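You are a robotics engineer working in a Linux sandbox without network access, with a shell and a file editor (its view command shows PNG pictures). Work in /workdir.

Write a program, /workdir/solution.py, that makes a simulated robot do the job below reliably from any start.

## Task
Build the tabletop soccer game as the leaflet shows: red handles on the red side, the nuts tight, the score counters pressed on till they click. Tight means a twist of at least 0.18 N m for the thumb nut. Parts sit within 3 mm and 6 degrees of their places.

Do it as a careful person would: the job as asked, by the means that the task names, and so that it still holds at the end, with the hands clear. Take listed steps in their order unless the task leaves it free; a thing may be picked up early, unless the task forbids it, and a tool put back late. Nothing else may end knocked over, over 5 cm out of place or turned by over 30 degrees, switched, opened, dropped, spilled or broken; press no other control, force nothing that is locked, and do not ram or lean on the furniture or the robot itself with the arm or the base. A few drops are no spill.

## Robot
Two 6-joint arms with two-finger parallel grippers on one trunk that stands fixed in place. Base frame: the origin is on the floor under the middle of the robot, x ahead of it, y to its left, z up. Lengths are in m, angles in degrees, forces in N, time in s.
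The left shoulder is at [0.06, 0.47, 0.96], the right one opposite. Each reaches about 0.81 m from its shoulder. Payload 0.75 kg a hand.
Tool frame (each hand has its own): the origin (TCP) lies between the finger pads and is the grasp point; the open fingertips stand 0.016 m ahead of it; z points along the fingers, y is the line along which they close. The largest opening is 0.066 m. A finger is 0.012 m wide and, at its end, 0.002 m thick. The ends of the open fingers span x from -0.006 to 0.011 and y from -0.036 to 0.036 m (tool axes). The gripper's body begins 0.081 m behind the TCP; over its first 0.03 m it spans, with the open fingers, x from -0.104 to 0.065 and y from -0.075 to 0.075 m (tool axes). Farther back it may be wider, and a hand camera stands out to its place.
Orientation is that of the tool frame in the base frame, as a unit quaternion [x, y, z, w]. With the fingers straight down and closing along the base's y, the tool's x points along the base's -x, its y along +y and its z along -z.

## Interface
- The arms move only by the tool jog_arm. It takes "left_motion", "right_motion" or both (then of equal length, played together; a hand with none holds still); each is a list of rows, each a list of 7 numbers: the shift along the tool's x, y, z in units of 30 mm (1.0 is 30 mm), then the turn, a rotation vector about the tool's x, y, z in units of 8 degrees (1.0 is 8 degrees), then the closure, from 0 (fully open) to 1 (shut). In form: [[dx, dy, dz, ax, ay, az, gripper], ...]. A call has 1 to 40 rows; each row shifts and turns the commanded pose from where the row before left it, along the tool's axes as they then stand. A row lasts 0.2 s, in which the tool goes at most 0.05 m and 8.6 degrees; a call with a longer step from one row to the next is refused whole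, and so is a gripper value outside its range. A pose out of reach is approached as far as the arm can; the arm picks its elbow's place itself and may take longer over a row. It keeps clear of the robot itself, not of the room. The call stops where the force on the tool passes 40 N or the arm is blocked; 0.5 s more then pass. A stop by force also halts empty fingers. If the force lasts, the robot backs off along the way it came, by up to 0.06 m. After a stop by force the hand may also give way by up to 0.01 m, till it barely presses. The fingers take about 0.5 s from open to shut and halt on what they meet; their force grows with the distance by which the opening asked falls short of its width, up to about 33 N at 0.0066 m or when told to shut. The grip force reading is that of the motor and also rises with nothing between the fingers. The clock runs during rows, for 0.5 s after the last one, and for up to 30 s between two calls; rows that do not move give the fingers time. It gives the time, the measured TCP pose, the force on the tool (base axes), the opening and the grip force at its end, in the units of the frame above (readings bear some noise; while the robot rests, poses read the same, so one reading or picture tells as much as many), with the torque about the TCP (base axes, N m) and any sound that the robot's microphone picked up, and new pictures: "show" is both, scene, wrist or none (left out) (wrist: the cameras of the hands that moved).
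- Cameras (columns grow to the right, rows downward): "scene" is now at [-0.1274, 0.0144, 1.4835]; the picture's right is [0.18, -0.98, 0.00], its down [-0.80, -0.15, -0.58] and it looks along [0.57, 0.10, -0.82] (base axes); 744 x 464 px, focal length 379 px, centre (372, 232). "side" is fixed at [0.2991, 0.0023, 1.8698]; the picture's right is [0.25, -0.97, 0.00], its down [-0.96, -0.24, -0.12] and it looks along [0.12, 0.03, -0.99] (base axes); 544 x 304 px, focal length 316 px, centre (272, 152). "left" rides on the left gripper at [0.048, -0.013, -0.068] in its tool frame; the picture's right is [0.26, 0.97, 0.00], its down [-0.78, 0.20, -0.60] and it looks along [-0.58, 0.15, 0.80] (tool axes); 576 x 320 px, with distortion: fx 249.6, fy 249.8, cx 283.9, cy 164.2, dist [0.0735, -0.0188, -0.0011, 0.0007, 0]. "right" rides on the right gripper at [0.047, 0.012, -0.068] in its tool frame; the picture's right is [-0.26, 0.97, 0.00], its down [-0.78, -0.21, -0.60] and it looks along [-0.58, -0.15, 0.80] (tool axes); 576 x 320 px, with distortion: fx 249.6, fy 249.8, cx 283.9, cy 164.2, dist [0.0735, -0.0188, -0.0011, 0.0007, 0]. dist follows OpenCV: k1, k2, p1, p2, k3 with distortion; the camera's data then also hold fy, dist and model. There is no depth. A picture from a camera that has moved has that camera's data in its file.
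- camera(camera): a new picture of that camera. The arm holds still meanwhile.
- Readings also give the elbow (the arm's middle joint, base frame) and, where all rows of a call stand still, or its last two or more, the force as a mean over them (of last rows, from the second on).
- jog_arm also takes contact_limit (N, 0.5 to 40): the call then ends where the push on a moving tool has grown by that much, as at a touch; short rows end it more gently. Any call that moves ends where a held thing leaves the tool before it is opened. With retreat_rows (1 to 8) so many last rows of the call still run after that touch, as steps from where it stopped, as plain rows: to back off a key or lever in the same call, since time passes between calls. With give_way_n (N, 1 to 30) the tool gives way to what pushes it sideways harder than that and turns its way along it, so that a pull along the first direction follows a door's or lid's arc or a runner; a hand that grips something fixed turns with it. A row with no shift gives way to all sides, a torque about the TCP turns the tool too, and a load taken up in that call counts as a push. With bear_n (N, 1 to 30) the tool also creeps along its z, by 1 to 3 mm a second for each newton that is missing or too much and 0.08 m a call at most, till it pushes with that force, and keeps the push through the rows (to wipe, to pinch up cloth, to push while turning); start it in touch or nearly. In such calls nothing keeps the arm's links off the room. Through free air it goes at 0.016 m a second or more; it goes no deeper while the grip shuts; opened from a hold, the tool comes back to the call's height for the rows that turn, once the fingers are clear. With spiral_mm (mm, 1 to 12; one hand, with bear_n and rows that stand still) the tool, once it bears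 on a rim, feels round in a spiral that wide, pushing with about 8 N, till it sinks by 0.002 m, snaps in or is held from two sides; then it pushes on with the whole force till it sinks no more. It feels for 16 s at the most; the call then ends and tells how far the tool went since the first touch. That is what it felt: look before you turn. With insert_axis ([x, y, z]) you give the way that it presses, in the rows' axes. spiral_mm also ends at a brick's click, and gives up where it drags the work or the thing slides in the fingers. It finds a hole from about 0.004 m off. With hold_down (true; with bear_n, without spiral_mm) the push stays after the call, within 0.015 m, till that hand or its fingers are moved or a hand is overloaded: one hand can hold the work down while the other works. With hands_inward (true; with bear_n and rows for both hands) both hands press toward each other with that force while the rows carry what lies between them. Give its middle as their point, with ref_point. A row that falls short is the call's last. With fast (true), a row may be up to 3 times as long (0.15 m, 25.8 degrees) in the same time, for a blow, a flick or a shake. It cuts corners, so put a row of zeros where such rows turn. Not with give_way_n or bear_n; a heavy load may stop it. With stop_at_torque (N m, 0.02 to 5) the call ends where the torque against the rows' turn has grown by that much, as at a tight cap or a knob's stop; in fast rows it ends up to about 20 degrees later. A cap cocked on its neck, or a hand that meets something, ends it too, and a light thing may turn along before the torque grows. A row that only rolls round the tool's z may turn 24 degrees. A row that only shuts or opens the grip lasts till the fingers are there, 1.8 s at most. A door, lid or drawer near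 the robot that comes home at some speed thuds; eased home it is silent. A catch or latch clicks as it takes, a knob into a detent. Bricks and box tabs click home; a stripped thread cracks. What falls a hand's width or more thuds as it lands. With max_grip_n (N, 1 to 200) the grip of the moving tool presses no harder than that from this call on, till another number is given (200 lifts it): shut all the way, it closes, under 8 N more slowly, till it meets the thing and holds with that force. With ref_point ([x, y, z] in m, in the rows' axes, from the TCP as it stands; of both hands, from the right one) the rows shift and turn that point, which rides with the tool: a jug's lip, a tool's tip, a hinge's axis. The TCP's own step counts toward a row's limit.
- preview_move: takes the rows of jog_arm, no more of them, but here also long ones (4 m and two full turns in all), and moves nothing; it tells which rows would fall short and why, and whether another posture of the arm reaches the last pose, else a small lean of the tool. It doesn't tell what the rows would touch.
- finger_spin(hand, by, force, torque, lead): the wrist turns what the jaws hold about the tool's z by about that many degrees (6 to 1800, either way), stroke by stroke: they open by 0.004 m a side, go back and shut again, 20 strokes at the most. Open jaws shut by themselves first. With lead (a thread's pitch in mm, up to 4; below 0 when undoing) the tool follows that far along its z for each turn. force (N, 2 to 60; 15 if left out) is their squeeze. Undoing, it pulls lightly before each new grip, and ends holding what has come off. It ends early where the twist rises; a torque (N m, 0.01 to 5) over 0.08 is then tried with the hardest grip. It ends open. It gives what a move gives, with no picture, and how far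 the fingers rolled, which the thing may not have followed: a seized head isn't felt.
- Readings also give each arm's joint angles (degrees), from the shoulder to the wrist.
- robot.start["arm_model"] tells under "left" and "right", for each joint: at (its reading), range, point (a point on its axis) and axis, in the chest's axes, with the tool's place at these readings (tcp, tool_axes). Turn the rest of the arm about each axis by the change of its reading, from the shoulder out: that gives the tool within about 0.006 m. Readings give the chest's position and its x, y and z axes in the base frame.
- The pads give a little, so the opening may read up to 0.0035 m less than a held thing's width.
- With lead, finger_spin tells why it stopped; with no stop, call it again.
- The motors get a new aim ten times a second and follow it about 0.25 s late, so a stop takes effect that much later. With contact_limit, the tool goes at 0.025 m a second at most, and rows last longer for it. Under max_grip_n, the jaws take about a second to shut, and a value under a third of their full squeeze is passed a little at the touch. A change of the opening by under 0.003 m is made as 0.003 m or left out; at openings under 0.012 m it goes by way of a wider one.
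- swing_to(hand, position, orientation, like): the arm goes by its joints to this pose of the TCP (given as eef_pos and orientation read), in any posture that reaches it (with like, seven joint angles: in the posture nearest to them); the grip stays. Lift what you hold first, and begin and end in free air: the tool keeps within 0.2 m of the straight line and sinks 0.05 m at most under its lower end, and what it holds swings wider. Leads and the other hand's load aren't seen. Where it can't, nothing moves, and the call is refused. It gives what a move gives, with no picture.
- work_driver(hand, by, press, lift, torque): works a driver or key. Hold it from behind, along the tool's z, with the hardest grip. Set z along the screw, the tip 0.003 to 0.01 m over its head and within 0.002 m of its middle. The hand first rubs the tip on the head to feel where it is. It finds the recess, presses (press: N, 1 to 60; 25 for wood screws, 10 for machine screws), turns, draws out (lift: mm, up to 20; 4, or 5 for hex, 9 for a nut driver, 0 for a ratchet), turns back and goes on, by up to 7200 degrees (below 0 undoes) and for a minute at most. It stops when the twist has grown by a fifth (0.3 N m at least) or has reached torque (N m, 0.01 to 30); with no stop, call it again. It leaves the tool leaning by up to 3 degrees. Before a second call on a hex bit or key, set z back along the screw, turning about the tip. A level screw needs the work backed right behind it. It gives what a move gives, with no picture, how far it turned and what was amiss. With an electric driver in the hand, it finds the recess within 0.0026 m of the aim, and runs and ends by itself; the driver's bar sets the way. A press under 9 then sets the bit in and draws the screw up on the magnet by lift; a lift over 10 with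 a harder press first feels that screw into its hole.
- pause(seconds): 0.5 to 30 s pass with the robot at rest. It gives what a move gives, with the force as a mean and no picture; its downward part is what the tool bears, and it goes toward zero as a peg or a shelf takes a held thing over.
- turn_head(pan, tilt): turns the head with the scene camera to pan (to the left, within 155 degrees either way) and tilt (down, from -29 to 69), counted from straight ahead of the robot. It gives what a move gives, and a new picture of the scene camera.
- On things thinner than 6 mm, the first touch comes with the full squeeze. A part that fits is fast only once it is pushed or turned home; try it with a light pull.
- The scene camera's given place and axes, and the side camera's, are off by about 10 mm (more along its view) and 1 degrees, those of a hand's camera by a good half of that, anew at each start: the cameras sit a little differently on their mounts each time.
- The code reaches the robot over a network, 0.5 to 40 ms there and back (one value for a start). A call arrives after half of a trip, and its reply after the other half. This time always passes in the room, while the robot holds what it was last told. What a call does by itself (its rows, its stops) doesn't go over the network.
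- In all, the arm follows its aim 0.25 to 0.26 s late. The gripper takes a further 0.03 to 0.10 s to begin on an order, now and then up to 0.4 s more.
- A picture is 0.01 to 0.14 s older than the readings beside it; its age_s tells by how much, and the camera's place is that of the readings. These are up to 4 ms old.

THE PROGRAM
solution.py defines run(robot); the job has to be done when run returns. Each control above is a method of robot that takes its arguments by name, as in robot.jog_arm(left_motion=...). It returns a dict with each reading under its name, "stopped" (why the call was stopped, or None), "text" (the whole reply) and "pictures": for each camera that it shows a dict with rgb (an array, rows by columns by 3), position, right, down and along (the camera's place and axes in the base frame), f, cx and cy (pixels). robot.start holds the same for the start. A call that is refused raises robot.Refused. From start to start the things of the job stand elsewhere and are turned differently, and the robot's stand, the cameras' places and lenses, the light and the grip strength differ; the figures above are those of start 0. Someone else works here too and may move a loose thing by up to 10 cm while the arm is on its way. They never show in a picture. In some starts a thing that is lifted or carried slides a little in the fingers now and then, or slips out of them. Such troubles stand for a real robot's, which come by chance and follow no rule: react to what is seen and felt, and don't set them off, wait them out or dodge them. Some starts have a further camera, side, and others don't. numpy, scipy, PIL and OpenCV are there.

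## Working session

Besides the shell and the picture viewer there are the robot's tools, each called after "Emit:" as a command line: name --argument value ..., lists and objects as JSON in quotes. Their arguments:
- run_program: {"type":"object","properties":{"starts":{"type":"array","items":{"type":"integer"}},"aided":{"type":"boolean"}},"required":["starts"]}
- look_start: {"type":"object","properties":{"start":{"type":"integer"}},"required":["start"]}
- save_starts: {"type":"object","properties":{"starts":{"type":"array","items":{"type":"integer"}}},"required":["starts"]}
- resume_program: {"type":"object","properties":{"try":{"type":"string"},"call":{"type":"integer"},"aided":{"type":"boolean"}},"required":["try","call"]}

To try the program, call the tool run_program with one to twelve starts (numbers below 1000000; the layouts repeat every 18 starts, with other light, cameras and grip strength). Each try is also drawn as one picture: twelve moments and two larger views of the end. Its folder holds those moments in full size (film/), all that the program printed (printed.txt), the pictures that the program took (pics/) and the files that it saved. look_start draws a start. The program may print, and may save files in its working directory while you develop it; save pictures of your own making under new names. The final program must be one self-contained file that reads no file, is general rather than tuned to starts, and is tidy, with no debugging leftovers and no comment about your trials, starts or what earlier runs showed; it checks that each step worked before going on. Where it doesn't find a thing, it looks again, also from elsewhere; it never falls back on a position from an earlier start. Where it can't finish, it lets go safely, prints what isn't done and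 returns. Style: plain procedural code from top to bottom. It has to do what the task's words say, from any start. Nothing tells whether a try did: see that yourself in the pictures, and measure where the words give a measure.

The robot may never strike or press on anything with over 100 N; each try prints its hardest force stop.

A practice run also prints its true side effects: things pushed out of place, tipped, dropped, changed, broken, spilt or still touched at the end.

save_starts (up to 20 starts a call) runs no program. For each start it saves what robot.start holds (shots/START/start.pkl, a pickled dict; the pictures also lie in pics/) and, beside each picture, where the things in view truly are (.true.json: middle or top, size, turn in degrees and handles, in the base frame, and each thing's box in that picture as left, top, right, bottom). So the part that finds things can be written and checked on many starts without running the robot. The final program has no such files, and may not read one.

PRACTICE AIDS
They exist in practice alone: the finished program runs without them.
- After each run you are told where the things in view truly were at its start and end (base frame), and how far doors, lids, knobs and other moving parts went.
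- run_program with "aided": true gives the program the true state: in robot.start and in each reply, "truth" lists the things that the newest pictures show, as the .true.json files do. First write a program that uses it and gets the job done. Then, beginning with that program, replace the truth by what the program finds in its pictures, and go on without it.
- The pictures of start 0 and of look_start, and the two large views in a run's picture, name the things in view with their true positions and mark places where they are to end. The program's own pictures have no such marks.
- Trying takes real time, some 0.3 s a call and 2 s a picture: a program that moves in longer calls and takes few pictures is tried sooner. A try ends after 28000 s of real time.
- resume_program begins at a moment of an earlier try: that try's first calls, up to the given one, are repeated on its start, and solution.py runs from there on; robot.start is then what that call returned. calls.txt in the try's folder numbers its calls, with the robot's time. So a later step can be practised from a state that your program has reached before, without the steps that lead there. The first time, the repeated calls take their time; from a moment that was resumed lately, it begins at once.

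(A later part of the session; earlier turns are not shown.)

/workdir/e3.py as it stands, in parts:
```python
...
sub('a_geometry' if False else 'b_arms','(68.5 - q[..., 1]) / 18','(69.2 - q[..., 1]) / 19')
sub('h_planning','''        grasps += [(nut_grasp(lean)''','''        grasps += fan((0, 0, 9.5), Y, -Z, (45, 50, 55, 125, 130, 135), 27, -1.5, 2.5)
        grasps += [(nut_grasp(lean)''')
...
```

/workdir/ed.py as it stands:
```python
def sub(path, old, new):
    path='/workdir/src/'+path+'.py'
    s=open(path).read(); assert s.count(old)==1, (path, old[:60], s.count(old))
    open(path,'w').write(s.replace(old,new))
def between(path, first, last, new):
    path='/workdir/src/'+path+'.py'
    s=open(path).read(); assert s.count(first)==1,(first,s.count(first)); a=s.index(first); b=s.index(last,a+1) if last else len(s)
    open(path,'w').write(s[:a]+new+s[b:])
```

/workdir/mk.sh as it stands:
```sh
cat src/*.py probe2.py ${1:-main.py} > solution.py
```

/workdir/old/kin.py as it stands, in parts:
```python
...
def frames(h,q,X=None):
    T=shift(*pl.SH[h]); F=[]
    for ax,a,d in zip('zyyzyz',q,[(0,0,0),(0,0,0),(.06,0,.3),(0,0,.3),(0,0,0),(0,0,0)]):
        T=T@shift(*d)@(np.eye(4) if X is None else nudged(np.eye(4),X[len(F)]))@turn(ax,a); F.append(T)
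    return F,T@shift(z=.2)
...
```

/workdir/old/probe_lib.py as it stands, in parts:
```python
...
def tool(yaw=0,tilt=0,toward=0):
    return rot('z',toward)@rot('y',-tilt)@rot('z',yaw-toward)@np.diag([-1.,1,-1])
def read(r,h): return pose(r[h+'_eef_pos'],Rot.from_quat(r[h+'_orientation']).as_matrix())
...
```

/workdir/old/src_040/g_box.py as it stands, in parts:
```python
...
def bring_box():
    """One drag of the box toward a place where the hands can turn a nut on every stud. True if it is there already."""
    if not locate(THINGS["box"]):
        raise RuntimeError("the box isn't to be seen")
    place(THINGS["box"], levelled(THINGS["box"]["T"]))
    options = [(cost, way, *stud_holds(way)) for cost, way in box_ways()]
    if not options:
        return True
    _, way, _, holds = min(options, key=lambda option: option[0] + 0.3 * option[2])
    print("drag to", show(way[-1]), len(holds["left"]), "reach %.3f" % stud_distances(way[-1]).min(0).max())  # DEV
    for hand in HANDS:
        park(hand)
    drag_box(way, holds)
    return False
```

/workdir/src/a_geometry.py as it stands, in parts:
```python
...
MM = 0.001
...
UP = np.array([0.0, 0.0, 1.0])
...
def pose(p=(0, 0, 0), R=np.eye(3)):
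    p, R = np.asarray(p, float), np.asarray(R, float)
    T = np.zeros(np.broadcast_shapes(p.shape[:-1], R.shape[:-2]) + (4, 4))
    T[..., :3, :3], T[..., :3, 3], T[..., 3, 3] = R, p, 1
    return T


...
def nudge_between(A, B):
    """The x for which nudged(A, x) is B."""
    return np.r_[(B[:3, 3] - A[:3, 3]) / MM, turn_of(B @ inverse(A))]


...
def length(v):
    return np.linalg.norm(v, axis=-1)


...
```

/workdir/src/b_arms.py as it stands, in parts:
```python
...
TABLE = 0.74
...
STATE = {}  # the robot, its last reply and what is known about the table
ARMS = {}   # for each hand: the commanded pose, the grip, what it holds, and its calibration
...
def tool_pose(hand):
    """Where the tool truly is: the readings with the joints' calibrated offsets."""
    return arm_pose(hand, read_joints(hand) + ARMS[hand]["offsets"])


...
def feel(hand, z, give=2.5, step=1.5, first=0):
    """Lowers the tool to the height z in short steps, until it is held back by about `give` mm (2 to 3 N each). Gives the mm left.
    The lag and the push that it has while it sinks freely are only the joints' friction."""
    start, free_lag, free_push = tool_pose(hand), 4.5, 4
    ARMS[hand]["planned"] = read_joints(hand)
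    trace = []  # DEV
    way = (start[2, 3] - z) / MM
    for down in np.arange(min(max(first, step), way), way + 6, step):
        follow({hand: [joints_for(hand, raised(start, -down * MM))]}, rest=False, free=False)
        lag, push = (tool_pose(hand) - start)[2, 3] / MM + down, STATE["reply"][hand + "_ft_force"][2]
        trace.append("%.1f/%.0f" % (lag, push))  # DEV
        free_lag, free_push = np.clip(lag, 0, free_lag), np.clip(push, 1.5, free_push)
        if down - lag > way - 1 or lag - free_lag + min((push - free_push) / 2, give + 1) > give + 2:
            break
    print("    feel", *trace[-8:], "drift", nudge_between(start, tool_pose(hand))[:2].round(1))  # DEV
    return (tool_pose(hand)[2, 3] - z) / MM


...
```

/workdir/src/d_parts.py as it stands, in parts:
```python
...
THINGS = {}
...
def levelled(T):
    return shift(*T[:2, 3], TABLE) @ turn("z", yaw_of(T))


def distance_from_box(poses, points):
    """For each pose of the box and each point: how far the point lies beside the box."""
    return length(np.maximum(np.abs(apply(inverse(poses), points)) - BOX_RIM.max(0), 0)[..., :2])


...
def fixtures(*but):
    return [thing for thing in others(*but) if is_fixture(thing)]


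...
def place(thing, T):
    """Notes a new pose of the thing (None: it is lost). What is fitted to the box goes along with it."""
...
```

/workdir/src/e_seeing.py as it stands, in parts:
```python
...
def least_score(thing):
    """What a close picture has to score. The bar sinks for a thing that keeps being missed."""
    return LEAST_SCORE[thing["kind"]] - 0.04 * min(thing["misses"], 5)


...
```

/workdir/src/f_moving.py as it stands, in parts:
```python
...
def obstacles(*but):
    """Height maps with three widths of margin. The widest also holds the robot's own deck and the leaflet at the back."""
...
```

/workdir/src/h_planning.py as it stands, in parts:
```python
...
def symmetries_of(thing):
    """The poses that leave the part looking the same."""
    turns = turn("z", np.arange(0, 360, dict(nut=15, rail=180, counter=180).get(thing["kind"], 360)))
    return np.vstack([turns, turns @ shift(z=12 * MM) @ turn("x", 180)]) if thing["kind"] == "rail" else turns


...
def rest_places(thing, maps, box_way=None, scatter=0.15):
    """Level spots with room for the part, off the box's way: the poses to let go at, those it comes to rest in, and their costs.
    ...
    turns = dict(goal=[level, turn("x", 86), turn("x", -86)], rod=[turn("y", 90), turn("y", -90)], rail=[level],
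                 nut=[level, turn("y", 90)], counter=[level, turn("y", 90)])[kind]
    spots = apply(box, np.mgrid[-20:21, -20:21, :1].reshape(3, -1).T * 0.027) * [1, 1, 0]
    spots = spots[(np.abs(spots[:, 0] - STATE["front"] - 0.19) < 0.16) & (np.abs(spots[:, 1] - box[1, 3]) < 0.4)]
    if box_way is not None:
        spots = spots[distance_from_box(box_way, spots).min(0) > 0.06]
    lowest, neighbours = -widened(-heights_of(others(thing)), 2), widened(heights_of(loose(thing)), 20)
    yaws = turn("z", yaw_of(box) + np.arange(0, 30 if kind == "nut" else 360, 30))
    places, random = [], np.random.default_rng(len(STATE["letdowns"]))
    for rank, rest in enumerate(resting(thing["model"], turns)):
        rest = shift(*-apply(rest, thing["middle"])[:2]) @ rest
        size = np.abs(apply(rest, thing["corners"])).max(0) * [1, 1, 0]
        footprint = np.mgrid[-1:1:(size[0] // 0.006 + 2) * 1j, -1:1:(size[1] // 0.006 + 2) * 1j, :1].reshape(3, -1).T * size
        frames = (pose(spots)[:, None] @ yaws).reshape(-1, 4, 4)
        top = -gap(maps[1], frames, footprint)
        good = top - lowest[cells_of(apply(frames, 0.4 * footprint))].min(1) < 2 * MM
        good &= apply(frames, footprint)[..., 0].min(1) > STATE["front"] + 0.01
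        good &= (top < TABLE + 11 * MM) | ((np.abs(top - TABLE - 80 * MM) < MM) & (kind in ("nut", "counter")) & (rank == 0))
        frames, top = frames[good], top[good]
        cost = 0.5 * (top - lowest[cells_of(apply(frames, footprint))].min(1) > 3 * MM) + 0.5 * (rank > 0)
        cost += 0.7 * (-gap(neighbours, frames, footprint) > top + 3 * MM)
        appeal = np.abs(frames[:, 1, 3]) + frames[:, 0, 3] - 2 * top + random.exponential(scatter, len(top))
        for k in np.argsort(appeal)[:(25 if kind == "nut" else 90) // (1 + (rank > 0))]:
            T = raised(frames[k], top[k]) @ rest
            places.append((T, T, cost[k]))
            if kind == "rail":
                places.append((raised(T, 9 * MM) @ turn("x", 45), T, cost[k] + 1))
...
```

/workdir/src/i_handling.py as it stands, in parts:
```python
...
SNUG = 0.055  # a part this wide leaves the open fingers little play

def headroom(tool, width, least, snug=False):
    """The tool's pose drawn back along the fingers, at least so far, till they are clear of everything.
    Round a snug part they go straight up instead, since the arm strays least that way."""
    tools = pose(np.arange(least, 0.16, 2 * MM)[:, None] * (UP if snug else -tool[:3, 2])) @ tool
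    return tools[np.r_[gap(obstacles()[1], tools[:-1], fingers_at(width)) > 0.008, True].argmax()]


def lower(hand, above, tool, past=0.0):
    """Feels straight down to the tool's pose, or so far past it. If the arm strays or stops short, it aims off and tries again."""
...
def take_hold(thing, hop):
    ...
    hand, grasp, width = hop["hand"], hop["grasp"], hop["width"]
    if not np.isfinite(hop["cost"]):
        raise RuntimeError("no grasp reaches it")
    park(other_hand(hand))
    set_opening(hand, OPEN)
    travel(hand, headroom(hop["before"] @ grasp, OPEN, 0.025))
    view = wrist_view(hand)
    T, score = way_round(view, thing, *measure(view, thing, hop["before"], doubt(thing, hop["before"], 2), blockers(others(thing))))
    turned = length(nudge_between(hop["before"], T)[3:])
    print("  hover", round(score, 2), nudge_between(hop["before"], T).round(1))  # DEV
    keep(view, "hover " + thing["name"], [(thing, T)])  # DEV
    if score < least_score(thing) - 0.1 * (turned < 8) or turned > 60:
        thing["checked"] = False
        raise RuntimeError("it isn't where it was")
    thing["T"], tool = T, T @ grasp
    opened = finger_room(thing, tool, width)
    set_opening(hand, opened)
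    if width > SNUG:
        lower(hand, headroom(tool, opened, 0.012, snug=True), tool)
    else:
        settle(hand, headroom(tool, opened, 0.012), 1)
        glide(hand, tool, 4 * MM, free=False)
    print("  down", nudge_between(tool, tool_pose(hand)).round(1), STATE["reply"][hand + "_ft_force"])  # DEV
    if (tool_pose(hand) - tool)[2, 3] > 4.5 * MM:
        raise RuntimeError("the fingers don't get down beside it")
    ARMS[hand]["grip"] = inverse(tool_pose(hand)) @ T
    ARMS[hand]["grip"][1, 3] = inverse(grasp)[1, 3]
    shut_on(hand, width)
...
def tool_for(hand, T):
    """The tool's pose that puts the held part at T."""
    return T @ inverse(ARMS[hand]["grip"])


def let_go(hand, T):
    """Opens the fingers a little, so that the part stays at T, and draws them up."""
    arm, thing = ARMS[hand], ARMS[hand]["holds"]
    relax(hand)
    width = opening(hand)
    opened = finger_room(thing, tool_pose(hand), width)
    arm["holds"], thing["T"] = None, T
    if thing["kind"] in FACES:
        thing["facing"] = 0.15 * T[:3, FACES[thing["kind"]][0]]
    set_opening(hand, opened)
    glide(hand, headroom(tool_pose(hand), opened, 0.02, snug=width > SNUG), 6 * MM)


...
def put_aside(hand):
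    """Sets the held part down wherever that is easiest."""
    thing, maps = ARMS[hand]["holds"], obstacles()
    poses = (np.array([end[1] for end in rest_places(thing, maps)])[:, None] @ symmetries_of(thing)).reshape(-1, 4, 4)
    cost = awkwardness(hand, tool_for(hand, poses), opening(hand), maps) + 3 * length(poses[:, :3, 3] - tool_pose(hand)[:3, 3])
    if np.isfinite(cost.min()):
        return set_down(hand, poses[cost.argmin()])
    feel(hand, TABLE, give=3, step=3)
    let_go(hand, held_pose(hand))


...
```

```bash
cd /workdir; cat > e1.py <<'EOF'
from ed import *
sub('h_planning','''        good &= (top < TABLE + 11 * MM) | ((np.abs(top - TABLE - 80 * MM) < MM) & (kind in ("nut", "counter")) & (rank == 0))
''','''        low = (top < TABLE + 11 * MM) & ((distance_from_box(box, frames[:, :3, 3]) > 0) | (not rods_in))
        good &= low | ((np.abs(top - TABLE - 80 * MM) < MM) & (kind in ("nut", "counter")) & (rank == 0))
''')
sub('h_planning','''    places, random = [], np.random.default_rng(len(STATE["letdowns"]))
''','''    rods_in = any(other["kind"] == "rod" for other in fixtures())
    places, random = [], np.random.default_rng(len(STATE["letdowns"]))
''')
sub('i_handling','''    thing, maps = ARMS[hand]["holds"], obstacles()
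    poses = (np.array([end[1] for end in rest_places(thing, maps)])[:, None] @ symmetries_of(thing)).reshape(-1, 4, 4)
''','''    place(THINGS["box"], levelled(THINGS["box"]["T"]))
    thing, maps = ARMS[hand]["holds"], obstacles()
    places = rest_places(thing, maps) + rest_places(thing, maps, scatter=20)
    poses = (np.array([end[1] for end in places])[:, None] @ symmetries_of(thing)).reshape(-1, 4, 4)
''')
EOF
python e1.py; grep -n "levelled" src/*.py | cut -c1-170; for d in runs/04[23]_start*; do grep -hE "^  down" $d/log.txt | tr -d '[]' | awk -v d=$d '{if ($4>2.5||$4<-2.5||$2>2.5||$2<-2.5||$3>2.5||$3<-2.5) print d, $0}'; done; cat runs/04[23]_start*/log.txt | grep -c "^  down"
```

```text
src/d_parts.py:137:def levelled(T):
src/e_seeing.py:169:            T, spread = levelled(T), np.diag([mm, mm, 1, 0.3, 0.3, 0.3 * mm])
src/e_seeing.py:259:                place(thing, levelled(T) if is_fixture(thing) else T)
src/i_handling.py:176:    place(THINGS["box"], levelled(THINGS["box"]["T"]))
src/ii_box.py:136:    place(box, levelled(box["T"]))
src/k_job.py:102:    place(box, levelled(box["T"]))
runs/042_start36   down -0.1  3.5  2.   0.3 -0.3  0.5 -1.8, -0.8, -0.2
runs/042_start36   down  0.8  0.9  2.6  0.1 -0.2  0.  -8.1, -4.9, 0.7
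runs/042_start37   down -1.2  1.1 -3.   0.4  0.2  0.1 -3.0, 3.3, -0.4
runs/042_start37   down -0.8  2.8  3.5  0.2 -0.4  0.4 -8.2, -2.1, 10.8
runs/042_start38   down  2.8  0.5 -0.2 -0.  -0.2 -0.1 5.5, 3.3, -0.6
runs/042_start38   down  1.1 -1.6  4.1 -0.3 -0.1  0.  -2.7, 3.0, -0.6
runs/042_start38   down  2.3 -1.6  3.3 -0.5 -0.1  0.5 -0.4, 0.0, -0.8
runs/042_start39   down -0.5  0.4  3.1  0.1 -0.1  0.1 -0.1, -0.3, -0.9
runs/042_start39   down -0.1  0.8 -4.   0.1  0.1  0.2 6.3, -5.7, -0.7
runs/042_start40   down -1.6  0.8 -2.7 -0.3  0.4 -0.  -5.1, -1.0, -1.3
runs/042_start40   down  2.7 -0.9  0.6  0.1 -0.3 -0.5 2.7, 0.9, -0.5
runs/042_start40   down  0.4 -0.9  5.4 -0.3 -0.1 -0.  -4.5, 4.1, -0.6
runs/042_start45   down  0.8  0.3  3.9  0.2 -0.2 -0.1 6.5, 4.8, -0.8
runs/042_start45   down  2.8  3.9  2.3  0.5 -0.5  0.1 1.4, 0.8, 0.6
runs/042_start45   down  3.4  0.8  2.6  0.2 -0.4 -0.1 2.1, 1.4, 0.6
runs/042_start45   down  0.7  0.9  2.6  0.3 -0.5  0.2 8.7, 6.0, -1.7
runs/042_start45   down  0.  -0.1  4.  -0.1 -0.2 -0.1 -7.3, 5.8, -1.0
runs/042_start45   down -0.  -2.6  6.9 -0.5 -0.2  0.  2.5, -5.1, -0.3
runs/042_start45   down  2.  -2.   6.2 -0.4 -0.3  0.1 1.9, -2.7, -0.8
runs/042_start45   down  1.1 -1.3  5.7 -0.4  0.1  0.1 -5.3, 9.8, 2.6
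runs/042_start47   down -0.3  0.1 -2.7 -0.2  0.2 -0.  10.0, 3.5, 0.4
runs/042_start49   down  1.4  2.9  2.   0.3 -0.3  0.4 1.6, 0.4, -1.3
runs/042_start49   down  1.5 -2.6  2.7 -0.1 -0.  -0.3 -0.9, -1.7, -0.3
runs/042_start49   down  4.8  0.6  0.8  0.1 -0.5 -0.5 2.6, 1.3, -1.5
runs/042_start49   down  5.5  1.2 12.7  0.4 -0.8  0.2 -5.7, -9.9, 20.6
runs/042_start49   down  7.1 -0.3 12.2  0.8 -0.8 -0.1 -3.2, -10.0, 18.7
runs/042_start49   down  2.   2.1  3.5  0.4 -0.6 -0.4 -1.2, -2.4, 0.5
runs/042_start49   down  1.9 10.7 11.5  1.2 -2.3  1.  -4.1, 1.2, 8.2
runs/042_start49   down  0.9  8.8 13.7  1.  -2.1  1.2 -11.9, -0.4, 18.0
runs/042_start49   down  1.3  8.3 13.3  0.4 -1.8  1.4 -9.3, 0.4, 16.2
runs/042_start49   down  0.4  4.   0.9  0.6 -0.2  0.3 0.0, 1.6, -0.8
runs/042_start49   down  3.6  8.  11.9  0.4 -1.9  1.3 -9.9, -2.6, 12.9
runs/042_start49   down  8.2  7.3 14.9  0.5 -2.4  1.2 -4.1, -1.2, 13.3
runs/042_start49   down  3.5  4.4 12.8  1.1 -1.  -1.  -9.2, -4.8, 16.1
runs/042_start49   down  9.6  0.5 15.1  1.4 -0.9 -1.1 0.7, -10.0, 15.6
runs/042_start49   down  3.5  1.   0.8  0.2 -0.4 -0.2 0.8, 0.4, -0.5
runs/042_start50   down  3.1  1.   1.8  0.2 -0.6 -0.3 1.4, -0.4, 0.8
runs/042_start52   down -3.5 -1.4 -2.4 -0.2  0.6 -0.  0.3, 1.0, -1.0
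runs/042_start52   down  0.3 -2.8 -1.8 -0.3  0.1 -0.2 -1.0, -0.6, 1.1
runs/042_start52   down  0.8 -3.5  0.3 -0.8 -0.5 -0.7 -1.4, -0.1, 1.3
runs/042_start53   down -1.6 -0.7 -3.2  0.1  0.1 -0.  8.7, -3.1, -0.6
runs/043_start55   down -3.8  4.2  6.4  0.4 -0.2  0.1 -12.9, -0.9, 14.3
runs/043_start56   down  2.1  0.5  5.9  0.1 -0.2  0.2 -9.5, -5.6, 0.9
runs/043_start59   down -1.6  1.1 -3.2  0.4  0.1  0.3 0.0, 0.6, -1.2
runs/043_start60   down  1.9  1.2  5.3  0.1 -0.6  0.2 -1.0, -0.5, 0.1
runs/043_start60   down  0.3 -0.8  2.9  0.1 -0.   0.1 -5.5, -3.0, -0.6
runs/043_start61   down -0.7 -0.6 -2.8 -0.3  0.4 -0.1 0.4, 0.3, -0.4
runs/043_start61   down  3.   2.6  1.9  0.5 -0.5  0.2 0.0, 2.0, -0.6
runs/043_start61   down  0.2  0.7  3.2 -0.  -0.2 -0.2 -0.5, 1.0, -0.2
runs/043_start63   down -0.5 -1.1 -3.7 -0.3  0.1 -0.  3.2, 2.4, -2.3
runs/043_start63   down  3.2 -2.6 14.6 -1.  -0.9  0.5 -7.3, 6.2, 18.7
runs/043_start63   down  3.4 -2.5 14.9 -0.8 -0.9  0.4 -11.5, 10.0, 15.3
runs/043_start63   down  2.3 -2.9 14.7 -0.7 -0.8  0.3 -7.4, 8.1, 23.3
runs/043_start63   down  2.9 -2.3 15.2 -0.6 -0.9  0.2 -5.8, 6.6, 20.0
runs/043_start63   down  3.1 -2.6 14.1 -0.7 -0.5  0.5 -8.9, 8.6, 18.6
runs/043_start63   down  3.3 -2.4 15.1 -0.9 -0.6  0.2 -6.7, 5.8, 23.9
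runs/043_start63   down  2.8 -1.7 14.7 -0.6 -0.8 -0.  -8.5, 8.3, 17.3
runs/043_start63   down  3.9 -1.3 14.7 -0.5 -0.7 -0.1 -9.9, 10.8, 21.1
runs/043_start63   down  2.6 -1.7 14.9 -0.8 -0.8  0.1 -9.4, 8.4, 18.9
runs/043_start64   down  0.1  0.4 -3.1  0.1  0.1  0.3 5.0, -3.1, -0.4
runs/043_start67   down  0.7 -1.7  4.3 -0.3  0.1  0.  -0.5, 0.5, 0.3
runs/043_start67   down -2.  -0.3 -2.6 -0.   0.3 -0.4 -3.6, -0.6, -1.2
runs/043_start67   down  0.9 -1.8  9.5 -0.4 -0.5 -0.3 -10.9, 8.2, -0.4
runs/043_start67   down -0.8  1.4 -4.9  0.4  0.2  0.  0.5, -0.5, -0.9
runs/043_start67   down  0.6 -1.2 -4.5 -0.2 -0.1 -0.2 6.2, 4.4, 0.2
runs/043_start69   down  0.1 -0.6  2.7 -0.2 -0.1  0.  -0.2, 1.2, -1.2
553
```

```bash
cd /workdir; cat runs/043_start*/log.txt | grep -A1 -E "^  lower" | grep -E "^  (lower|down|set down)" | tr -d '[]' | awk '/lower/{l=$2" "$3" "$4; n++} /^  down/{printf "G%d(%s) ", n, l; n=0} /set down/{printf "S%d(%s) ", n, l; n=0}' | fold -w 200
```

```text
G2(1.6 -1.4 -0.2) S1(-1. -0.8 -2.) S1(-0.6 -0.6 1.6) S1(0.7 0.5 1.6) S1(-0.7 -0. 1.3) S1(2. -0.6 1.2) G1(-0.5 -1.4 -0.1) S2(-0.7 0.2 -0.6) G1(1.2 -0.6 -0.6) S1(0.3 1. 0.8) G1(-1. -0.6 -0.1) S1(-1.7 -0
.9 -3.5) G1(0.5 -0.3 -0.) S1(1. 1.2 0.7) S1(0. 2. 0.5) S1(1.7 0.5 -0.) S2(-1.7 -1.8 -0.4) S1(-0.5 1.1 -0.1) G1(0.8 0.4 0.6) S1(0.8 -0.3 1.9) G1(-0.9 -0.2 -0.6) S1(0.7 1. 1.3) G1(-0.7 -0.3 0.8) S1(-0.1
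 0.4 2.5) S1(0.9 -0.4 3.6) S1(1.8 1.6 0.8) G1(1.2 -0.7 0.9) S1(1.1 -0.3 0.6) S1(0.4 -0.7 0.4) S2(0.9 -0.2 0.8) G1(-0. -0.4 0.4) S1(1.1 0.7 0.9) G1(-0.2 -2.3 0.2) S1(0.2 1.1 0.2) G1(-0.6 -1.8 0.3) S1(0
.3 -0.7 1.) S1(-1.4 0.5 1.2) S1(-1.5 -0. -2.2) S1(0.7 2.1 1.1) S1(0.6 -0.1 -0.5) S1(-0. 1.4 1.5) S1(1.6 1.1 1.7) G1(-1.1 -0.8 -1.7) S1(1. 1. 3.8) G1(-0.7 0.5 0.7) S1(1. 1. 2.4) G1(-0.3 -1.6 -1.7) S1(0
. -0.7 3.) G1(1.5 0.7 -0.9) S1(0.8 1.5 1.5) S1(-0.4 -0.8 0.4) S1(-0.6 1.2 0.4) S1(0.2 0.5 0.5) G1(0.1 1.1 -0.1) S1(0.4 0.9 -0.6) G1(-0.6 -1.3 -0.3) S1(0.1 0.8 0.7) G1(-0.1 -0.5 0.7) S1(-0.1 0.1 0.1) G
1(-0.7 -1.2 0.4) S1(1.3 1.4 0.9) S1(-1. -1.3 0.6) S1(0.7 -1.1 -0.5) G1(-1. 0.4 -0.1) S1(-0.5 0.2 0.7) S1(0.2 0.2 -0.2) S3(-0.2 0.3 7.1) S3(0.1 0. 8.2) S1(-0.5 -1.1 0.5) S2(-0.9 -2.1 0.6) S1(0.2 0. -0.
3) G1(-0.5 -0.8 0.3) S1(0.1 -0.1 0.5) G1(-0.7 -0.8 0.6) S1(1.3 1.4 -0.1) G1(-0.3 -1.3 -0.2) S1(0.7 0. -1.1) S1(-0.8 1.4 -0.2) S1(0.4 0.6 -0.3) S1(1.4 0.3 -1.4) S1(0.1 0.1 1.6) S1(1.3 -0.2 0.1) G1(0.1 
-0.7 0.3) S1(0.7 0.6 -0.7) S1(-0.5 -0.6 1.3) G1(0.2 0.1 -0.4) S1(0.3 0.4 0.2) S1(0.4 0.1 1.1) S1(0.6 0.3 0.9) S1(0.7 0.8 2.) S1(0.3 0.2 1.) S1(0.3 0.5 0.4) G1(0.7 0.4 -0.1) S1(0.8 -0.8 0.9) G1(1.3 1.3
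 -0.1) S1(0.7 0.4 1.7) G1(-0.2 -0.1 0.6) S1(0.2 0.8 0.9) S1(1.1 1.7 1.) S1(-0.3 0.6 0.2) S1(1. 0.9 1.8) S1(-1.1 0.7 -1.7) G1(0. -1.7 -0.) S1(-0.1 0.6 1.1) G1(1. -1.1 0.5) S1(0.2 -0.5 1.1) S1(1.4 -1.4 
0.1) S1(-0. 0.3 0.7) S1(0.5 1. -0.9) S1(1.8 0.6 0.7) S1(-1. -1. -0.6) G2(0.5 -0.2 -0.6) S1(0.8 0. 0.6) G1(-1.1 -1.6 -0.6) S1(0.9 0.7 -0.2) G1(-0.4 0.2 0.1) S1(1. 0.4 -0.5) 
```

```bash
cd /workdir; for d in runs/039_start* runs/04[023]_start*; do grep -v "^ v[0-9]*$" $d/log.txt | grep -A1 "^  hover" | grep -B1 "isn't where it was" | grep -v "^--" | paste - - | sed "s|^|${d#runs/} |" | tr -s ' ' | cut -c1-130; done
```

```text
039_start1 hover 0.0 [0. 0. 0. 0. 0. 0.]	nut 2: it isn't where it was
039_start1 hover 0.0 [0. 0. 0. 0. 0. 0.]	nut 2: it isn't where it was
039_start1 hover 0.0 [0. 0. 0. 0. 0. 0.]	nut 2: it isn't where it was
039_start1 hover 0.0 [0. 0. 0. 0. 0. 0.]	nut 2: it isn't where it was
039_start11 hover 1.05 [ -1.7 4.6 -1.2 -11. -1.1 2.2]	nut 2: it isn't where it was
039_start17 hover 1.24 [ 0.2 0.5 -0.6 0.7 0. -0. ]	nut 1: it isn't where it was
039_start6 hover 1.09 [ 2.6 -0.1 0.6 -0.2 8.9 -0.5]	nut 1: it isn't where it was
039_start6 hover 1.06 [ 2.7 0.4 0.2 -0.5 19.8 -3.3]	nut 1: it isn't where it was
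039_start6 hover 1.15 [ 1. 0.2 0.8 -1.2 11.6 1.5]	nut 1: it isn't where it was
040_start21 hover 0.26 [ 0. -0.2 2.3 2.1 1.1 0.9]	red goal: it isn't where it was
040_start32 hover 0.18 [-5.4 -3.1 3. 1.9 -7.5 1.5]	blue counter: it isn't where it was
042_start49 hover 0.52 [ 4.9 1.8 9.1 -1. 21.6 0.4]	nut 4: it isn't where it was
042_start52 hover 0.2 [ -5.4 0.3 -3.4 2.8 -17.5 0.1]	nut 3: it isn't where it was
043_start55 hover 1.63 [ 0.7 0.6 16.4 165.3 68.3 -1.5]	nut 1: it isn't where it was
043_start60 hover 1.24 [ 0.2 -0.6 -0.4 1. 0.9 -0.1]	nut 1: it isn't where it was
043_start60 hover 1.26 [ 1.1 -0.9 -0.5 0.6 -1.3 -0.1]	nut 1: it isn't where it was
043_start60 hover 1.21 [-0.3 -0.1 -1.1 6.1 3.5 -0. ]	nut 3: it isn't where it was
043_start61 hover 0.11 [ 0.3 -0.9 -0.6 3.7 -4.3 -0.2]	nut 4: it isn't where it was
043_start63 hover 1.19 [ 2.1 -6.6 6.9 -30.1 1.1 -0.2]	rail 1: it isn't where it was
043_start67 hover 1.22 [ 0. 0.4 -0.3 0.7 -2.4 0. ]	nut 1: it isn't where it was
```

```bash
cd /workdir; cat > e1.py <<'EOF'
from ed import *
sub('i_handling','''    turned = length(nudge_between(hop["before"], T)[3:])
''','''    shifted, turned = length(nudge_between(hop["before"], T).reshape(2, 3))
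''')
sub('i_handling','''least_score(thing) - 0.1 * (turned < 8) or turned > 60''','''least_score(thing) - 0.1 * (turned < 8) * (1 + (shifted < 3)) or turned > 60''')
sub('i_handling','''    if width > SNUG:
        lower(hand, headroom(tool, opened, 0.012, snug=True), tool)
''','''    if width > SNUG or (thing["kind"] in ("nut", "counter") and abs(tool[2, 1]) < 0.15):
        lower(hand, headroom(tool, opened, 0.012, upright=True), tool)
''')
sub('i_handling','''def headroom(tool, width, least, snug=False):
    """The tool's pose drawn back along the fingers, at least so far, till they are clear of everything.
    Round a snug part they go straight up instead, since the arm strays least that way."""
    tools = pose(np.arange(least, 0.16, 2 * MM)[:, None] * (UP if snug else -tool[:3, 2])) @ tool
''','''def headroom(tool, width, least, upright=False):
    """The tool's pose drawn back along the fingers, at least so far, till they are clear of everything.
    With `upright` they go straight up instead, since the arm strays least that way."""
    tools = pose(np.arange(least, 0.16, 2 * MM)[:, None] * (UP if upright else -tool[:3, 2])) @ tool
''')
sub('i_handling','snug=width > SNUG','upright=width > SNUG')
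EOF
python e1.py; grep -n "snug" src/*.py; cat t_fake.py | head -60; time python t_fake.py 5 2>&1 | tail -15
```

```text
# dry run of the control flow on a kinematic fake robot (no physics, vision replaced by the fake's truth)
exec(open('dev.py').read()); exec(open('t_plan.py').read().replace('from dev import *','').split('if __name__')[0])
class Fake:
    class Refused(Exception): pass
    def __init__(s):
        s.T={h:shift(0.3,0.5*SIDE[h],1.05)@pointing(0,0) for h in HANDS}; s.open={h:OPEN for h in HANDS}; s.held={h:None for h in HANDS}; s.clock=0; s.n=0; s.tw=0.04; s.text=''; s.turned={}
        s.start=s.reply()
    def true(s,h): return s.T[h]
    def reply(s):
        r=dict(stopped=None,text=s.text,clock=s.clock); s.text=''
        for h in HANDS:
            T=s.T[h]; r.update({h+'_eef_pos':T[:3,3].tolist(),h+'_orientation':Rotation.from_matrix(T[:3,:3]).as_quat().tolist(),h+'_opening':s.open[h],h+'_ft_force':[0,0,0],h+'_wrist_torque':(-s.tw*T[:3,2]).tolist(),h+'_joint angles':[0]*7})
        return r
    def swing_to(s,**k): return s.reply()
    def jog_arm(s,**k):
        s.n+=1; s.tw=.04
        for h in HANDS:
            rows=k.get(h+'_motion')
            if rows is None: continue
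            s.clock+=.2*len(rows)
            assert 1<=len(rows)<=40
            for r in rows:
                r=np.array(r); assert np.isfinite(r).all() and length(r[:3])*.03<=.05 and length(r[3:6])*8<=(24 if length(r[:5])<1e-6 else 8.6),r
                s.T[h]=s.T[h]@pose(r[:3]*.03,rotation(r[3:6]*8*DEG))
                if s.held[h]:
                    n,G=s.held[h]; new=s.T[h]@G
                    if n.startswith('nut') or n.endswith('counter'):
                        for seat in seats_of(THINGS[n]):
                            S=TRUE['box']@seat; d=(new-S)[:3,3]; off=length(d[:2])
                            if off<.006 and d[2]<.02:
                                top=ENTRY[THINGS[n]['kind']]
                                if n.startswith('nut'):
                                    inside=off<.001 or TRUE[n][2,3]-S[2,3]<top-.001
                                    if inside and TRUE[n][2,3]-S[2,3]<top-.002:
                                        s.turned[n]=s.turned.get(n,0)-wrapped(yaw_of(new)-yaw_of(TRUE[n]))
                                        if s.turned[n]>2160: s.tw=.34
                                    low=max(.006-s.turned.get(n,0)/360000,0) if inside else top
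                                    new[2,3]=S[2,3]+low if s.turned.get(n,0)>20 else max(new[2,3],S[2,3]+low)
                                    if inside and new[2,3]<S[2,3]+top-.001: new[:2,3]=S[:2,3]
                                else:
                                    inside=off<.001 or TRUE[n][2,3]-S[2,3]<top-.001
                                    new[2,3]=max(new[2,3],S[2,3]+(0 if inside else top))
                                    if new[2,3]<S[2,3]+.001: s.text='heard: snap'
                    TRUE[n]=new
            want=(1-rows[-1][6])*OPEN
            if want<.001 and not s.held[h]:
                p=apply(s.T[h],PADS); n=min((n for n in TRUE if THINGS[n]['kind'] not in('box','tray')),key=lambda n:length(apply(TRUE[n],np.array([apply(G,PADS) for G in grasps_of(THINGS[n])[0]]))-p).min())
                G,W,_,_=grasps_of(THINGS[n]); V=(TRUE[n]@symmetries_of(THINGS[n]))[:,None]@G
                e=length(V[...,:3,3]-s.T[h][:3,3])+.02*np.abs(V[...,:3,:3]-s.T[h][:3,:3]).max((2,3))
                s.held[h]=(n,inverse(s.T[h])@TRUE[n]); s.open[h]=W[e.min(0).argmin()]-.001
            elif want>=.001:
                if s.held[h]:
                    n=s.held[h][0]; T=TRUE[n]
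                    if THINGS[n]['kind']!='nut' or n not in s.turned: TRUE[n]=THINGS[n]['T'] if THINGS[n]['T'] is not None else T
                    if THINGS[n]['kind']=='rail' and abs(T[2,2])<.9: TRUE[n]=shift(*T[:2,3],TRUE[n][2,3]-.009)@turn('z',yaw_of(T))
                s.held[h]=None; s.open[h]=want
        s.clock+=.54
        return s.reply()
def lags(hand,q): return np.zeros((2,6))
def wrist_view(hand):
  centre [ 0. -0.  0. -0. -0. -0.]
look red keeper rod 1.8 (365.0 245.0 796.0 yaw -90.0 tilt 0.0)
look box 1.8 (365.0 150.0 740.0 yaw -90.0 tilt 0.0)
seating red keeper rod: across 0.0 above 0.0
==  red_keeper_rod 1783 2381 cpu 53
look blue keeper rod 1.8 (365.0 55.0 796.0 yaw 90.0 tilt 0.0)
seating blue keeper rod: across 0.0 above 0.0
==  blue_keeper_rod 1786 2388 cpu 54
look red striker rod 1.8 (365.0 118.0 796.0 yaw -90.0 tilt 0.0)
seating red striker rod: across 0.0 above 0.0
==  red_striker_rod 1789 2392 cpu 54
look blue striker rod 1.8 (365.0 182.0 796.0 yaw 90.0 tilt 0.0)
seating blue striker rod: across 0.0 above 0.0
==  blue_striker_rod 1792 2397 cpu 54
['box', 'board', 'rack'] 204
real	0m42.054s
user	0m54.365s
sys	0m0.415s
```

```bash
cd /workdir; cat > mkfinal.py <<'EOF'
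import glob,ast,sys,builtins
head='''"""Builds the tabletop soccer game in the leaflet's order: goals, keeper rods, striker rods, rails, thumb nuts, score counters.

The hands first calibrate their readings on pictures of the box. Every part is found by fitting a model of it to the pictures,
regrasped as often as it takes, measured together with its seat, felt into that seat, and looked at again before the next one.
"""
'''
text=''.join(open(f).read() for f in sorted(glob.glob('/workdir/src/*.py')))
text=head+''.join(l for l in text.splitlines(True) if not l.rstrip().endswith('# DEV'))
open(sys.argv[1] if len(sys.argv)>1 else '/workdir/final.py','w').write(text)
tree=ast.parse(text)
top=set(dir(builtins))
for n in tree.body:
    if isinstance(n,ast.FunctionDef): top.add(n.name)
    elif isinstance(n,(ast.Import,ast.ImportFrom)): top|={a.asname or a.name for a in n.names}
    else: top|={x.id for x in ast.walk(n) if isinstance(x,ast.Name) and isinstance(x.ctx,ast.Store)}
used={x.id for x in ast.walk(tree) if isinstance(x,ast.Name) and isinstance(x.ctx,ast.Load)}
print('unused globals',top-used-set(dir(builtins)))
for f in tree.body:
    if isinstance(f,ast.FunctionDef):
        st={x.id for x in ast.walk(f) if isinstance(x,ast.Name) and isinstance(x.ctx,ast.Store)}|{a.arg for a in ast.walk(f) if isinstance(a,ast.arg)}|{x.name for x in ast.walk(f) if isinstance(x,(ast.FunctionDef,ast.ExceptHandler)) and x is not f and x.name}
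        ld={x.id for x in ast.walk(f) if isinstance(x,ast.Name) and isinstance(x.ctx,ast.Load)}
        if st-ld-{'_'}: print(f.name,'unused',st-ld-{'_'})
        if ld-st-top: print(f.name,'UNDEFINED',ld-st-top)
print(len(text.splitlines()),'lines; longest',max(map(len,text.splitlines())))
EOF
python mkfinal.py; grep -n "feel(" src/*.py | cut -c1-150
```

```text
unused globals {'run'}
push_home unused {'left'}
2310 lines; longest 152
src/b_arms.py:183:def feel(hand, z, give=2.5, step=1.5, first=0):
src/i_handling.py:22:        feel(hand, tool[2, 3] - past, give=2, step=2)
src/i_handling.py:183:    feel(hand, TABLE, give=3, step=3)
src/j_fitting.py:62:        feel(hand, rim[2, 3] - (depth + 2 + 2 * (sounding and not landings)) * MM, first=4)
src/j_fitting.py:85:    left = feel(hand, tool_for(hand, T)[2, 3] - 5 * MM, give=3.5, step=3)
```

```bash
cd /workdir; cat > e1.py <<'EOF'
from ed import *
sub('b_arms','''(2 to 3 N each). Gives the mm left.
''','''(2 to 3 N each).
''')
sub('b_arms','''    return (tool_pose(hand)[2, 3] - z) / MM
''','')
sub('j_fitting','''    left = feel(hand, tool_for(hand, T)[2, 3] - 5 * MM, give=3.5, step=3)
    print("  home", round(left - 5, 1), nudge_between''','''    feel(hand, tool_for(hand, T)[2, 3] - 5 * MM, give=3.5, step=3)
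    print("  home", nudge_between''')
EOF
python e1.py; python mkfinal.py; python t_fake.py 9 2>&1 | tail -3; sh mk.sh m_0.py; cp -r src old/src_044
```

```text
unused globals {'run'}
2309 lines; longest 152
seating blue striker rod: across 0.0 above 0.0
==  blue_striker_rod 2019 2824 cpu 59
['box', 'board', 'rack'] 205
```

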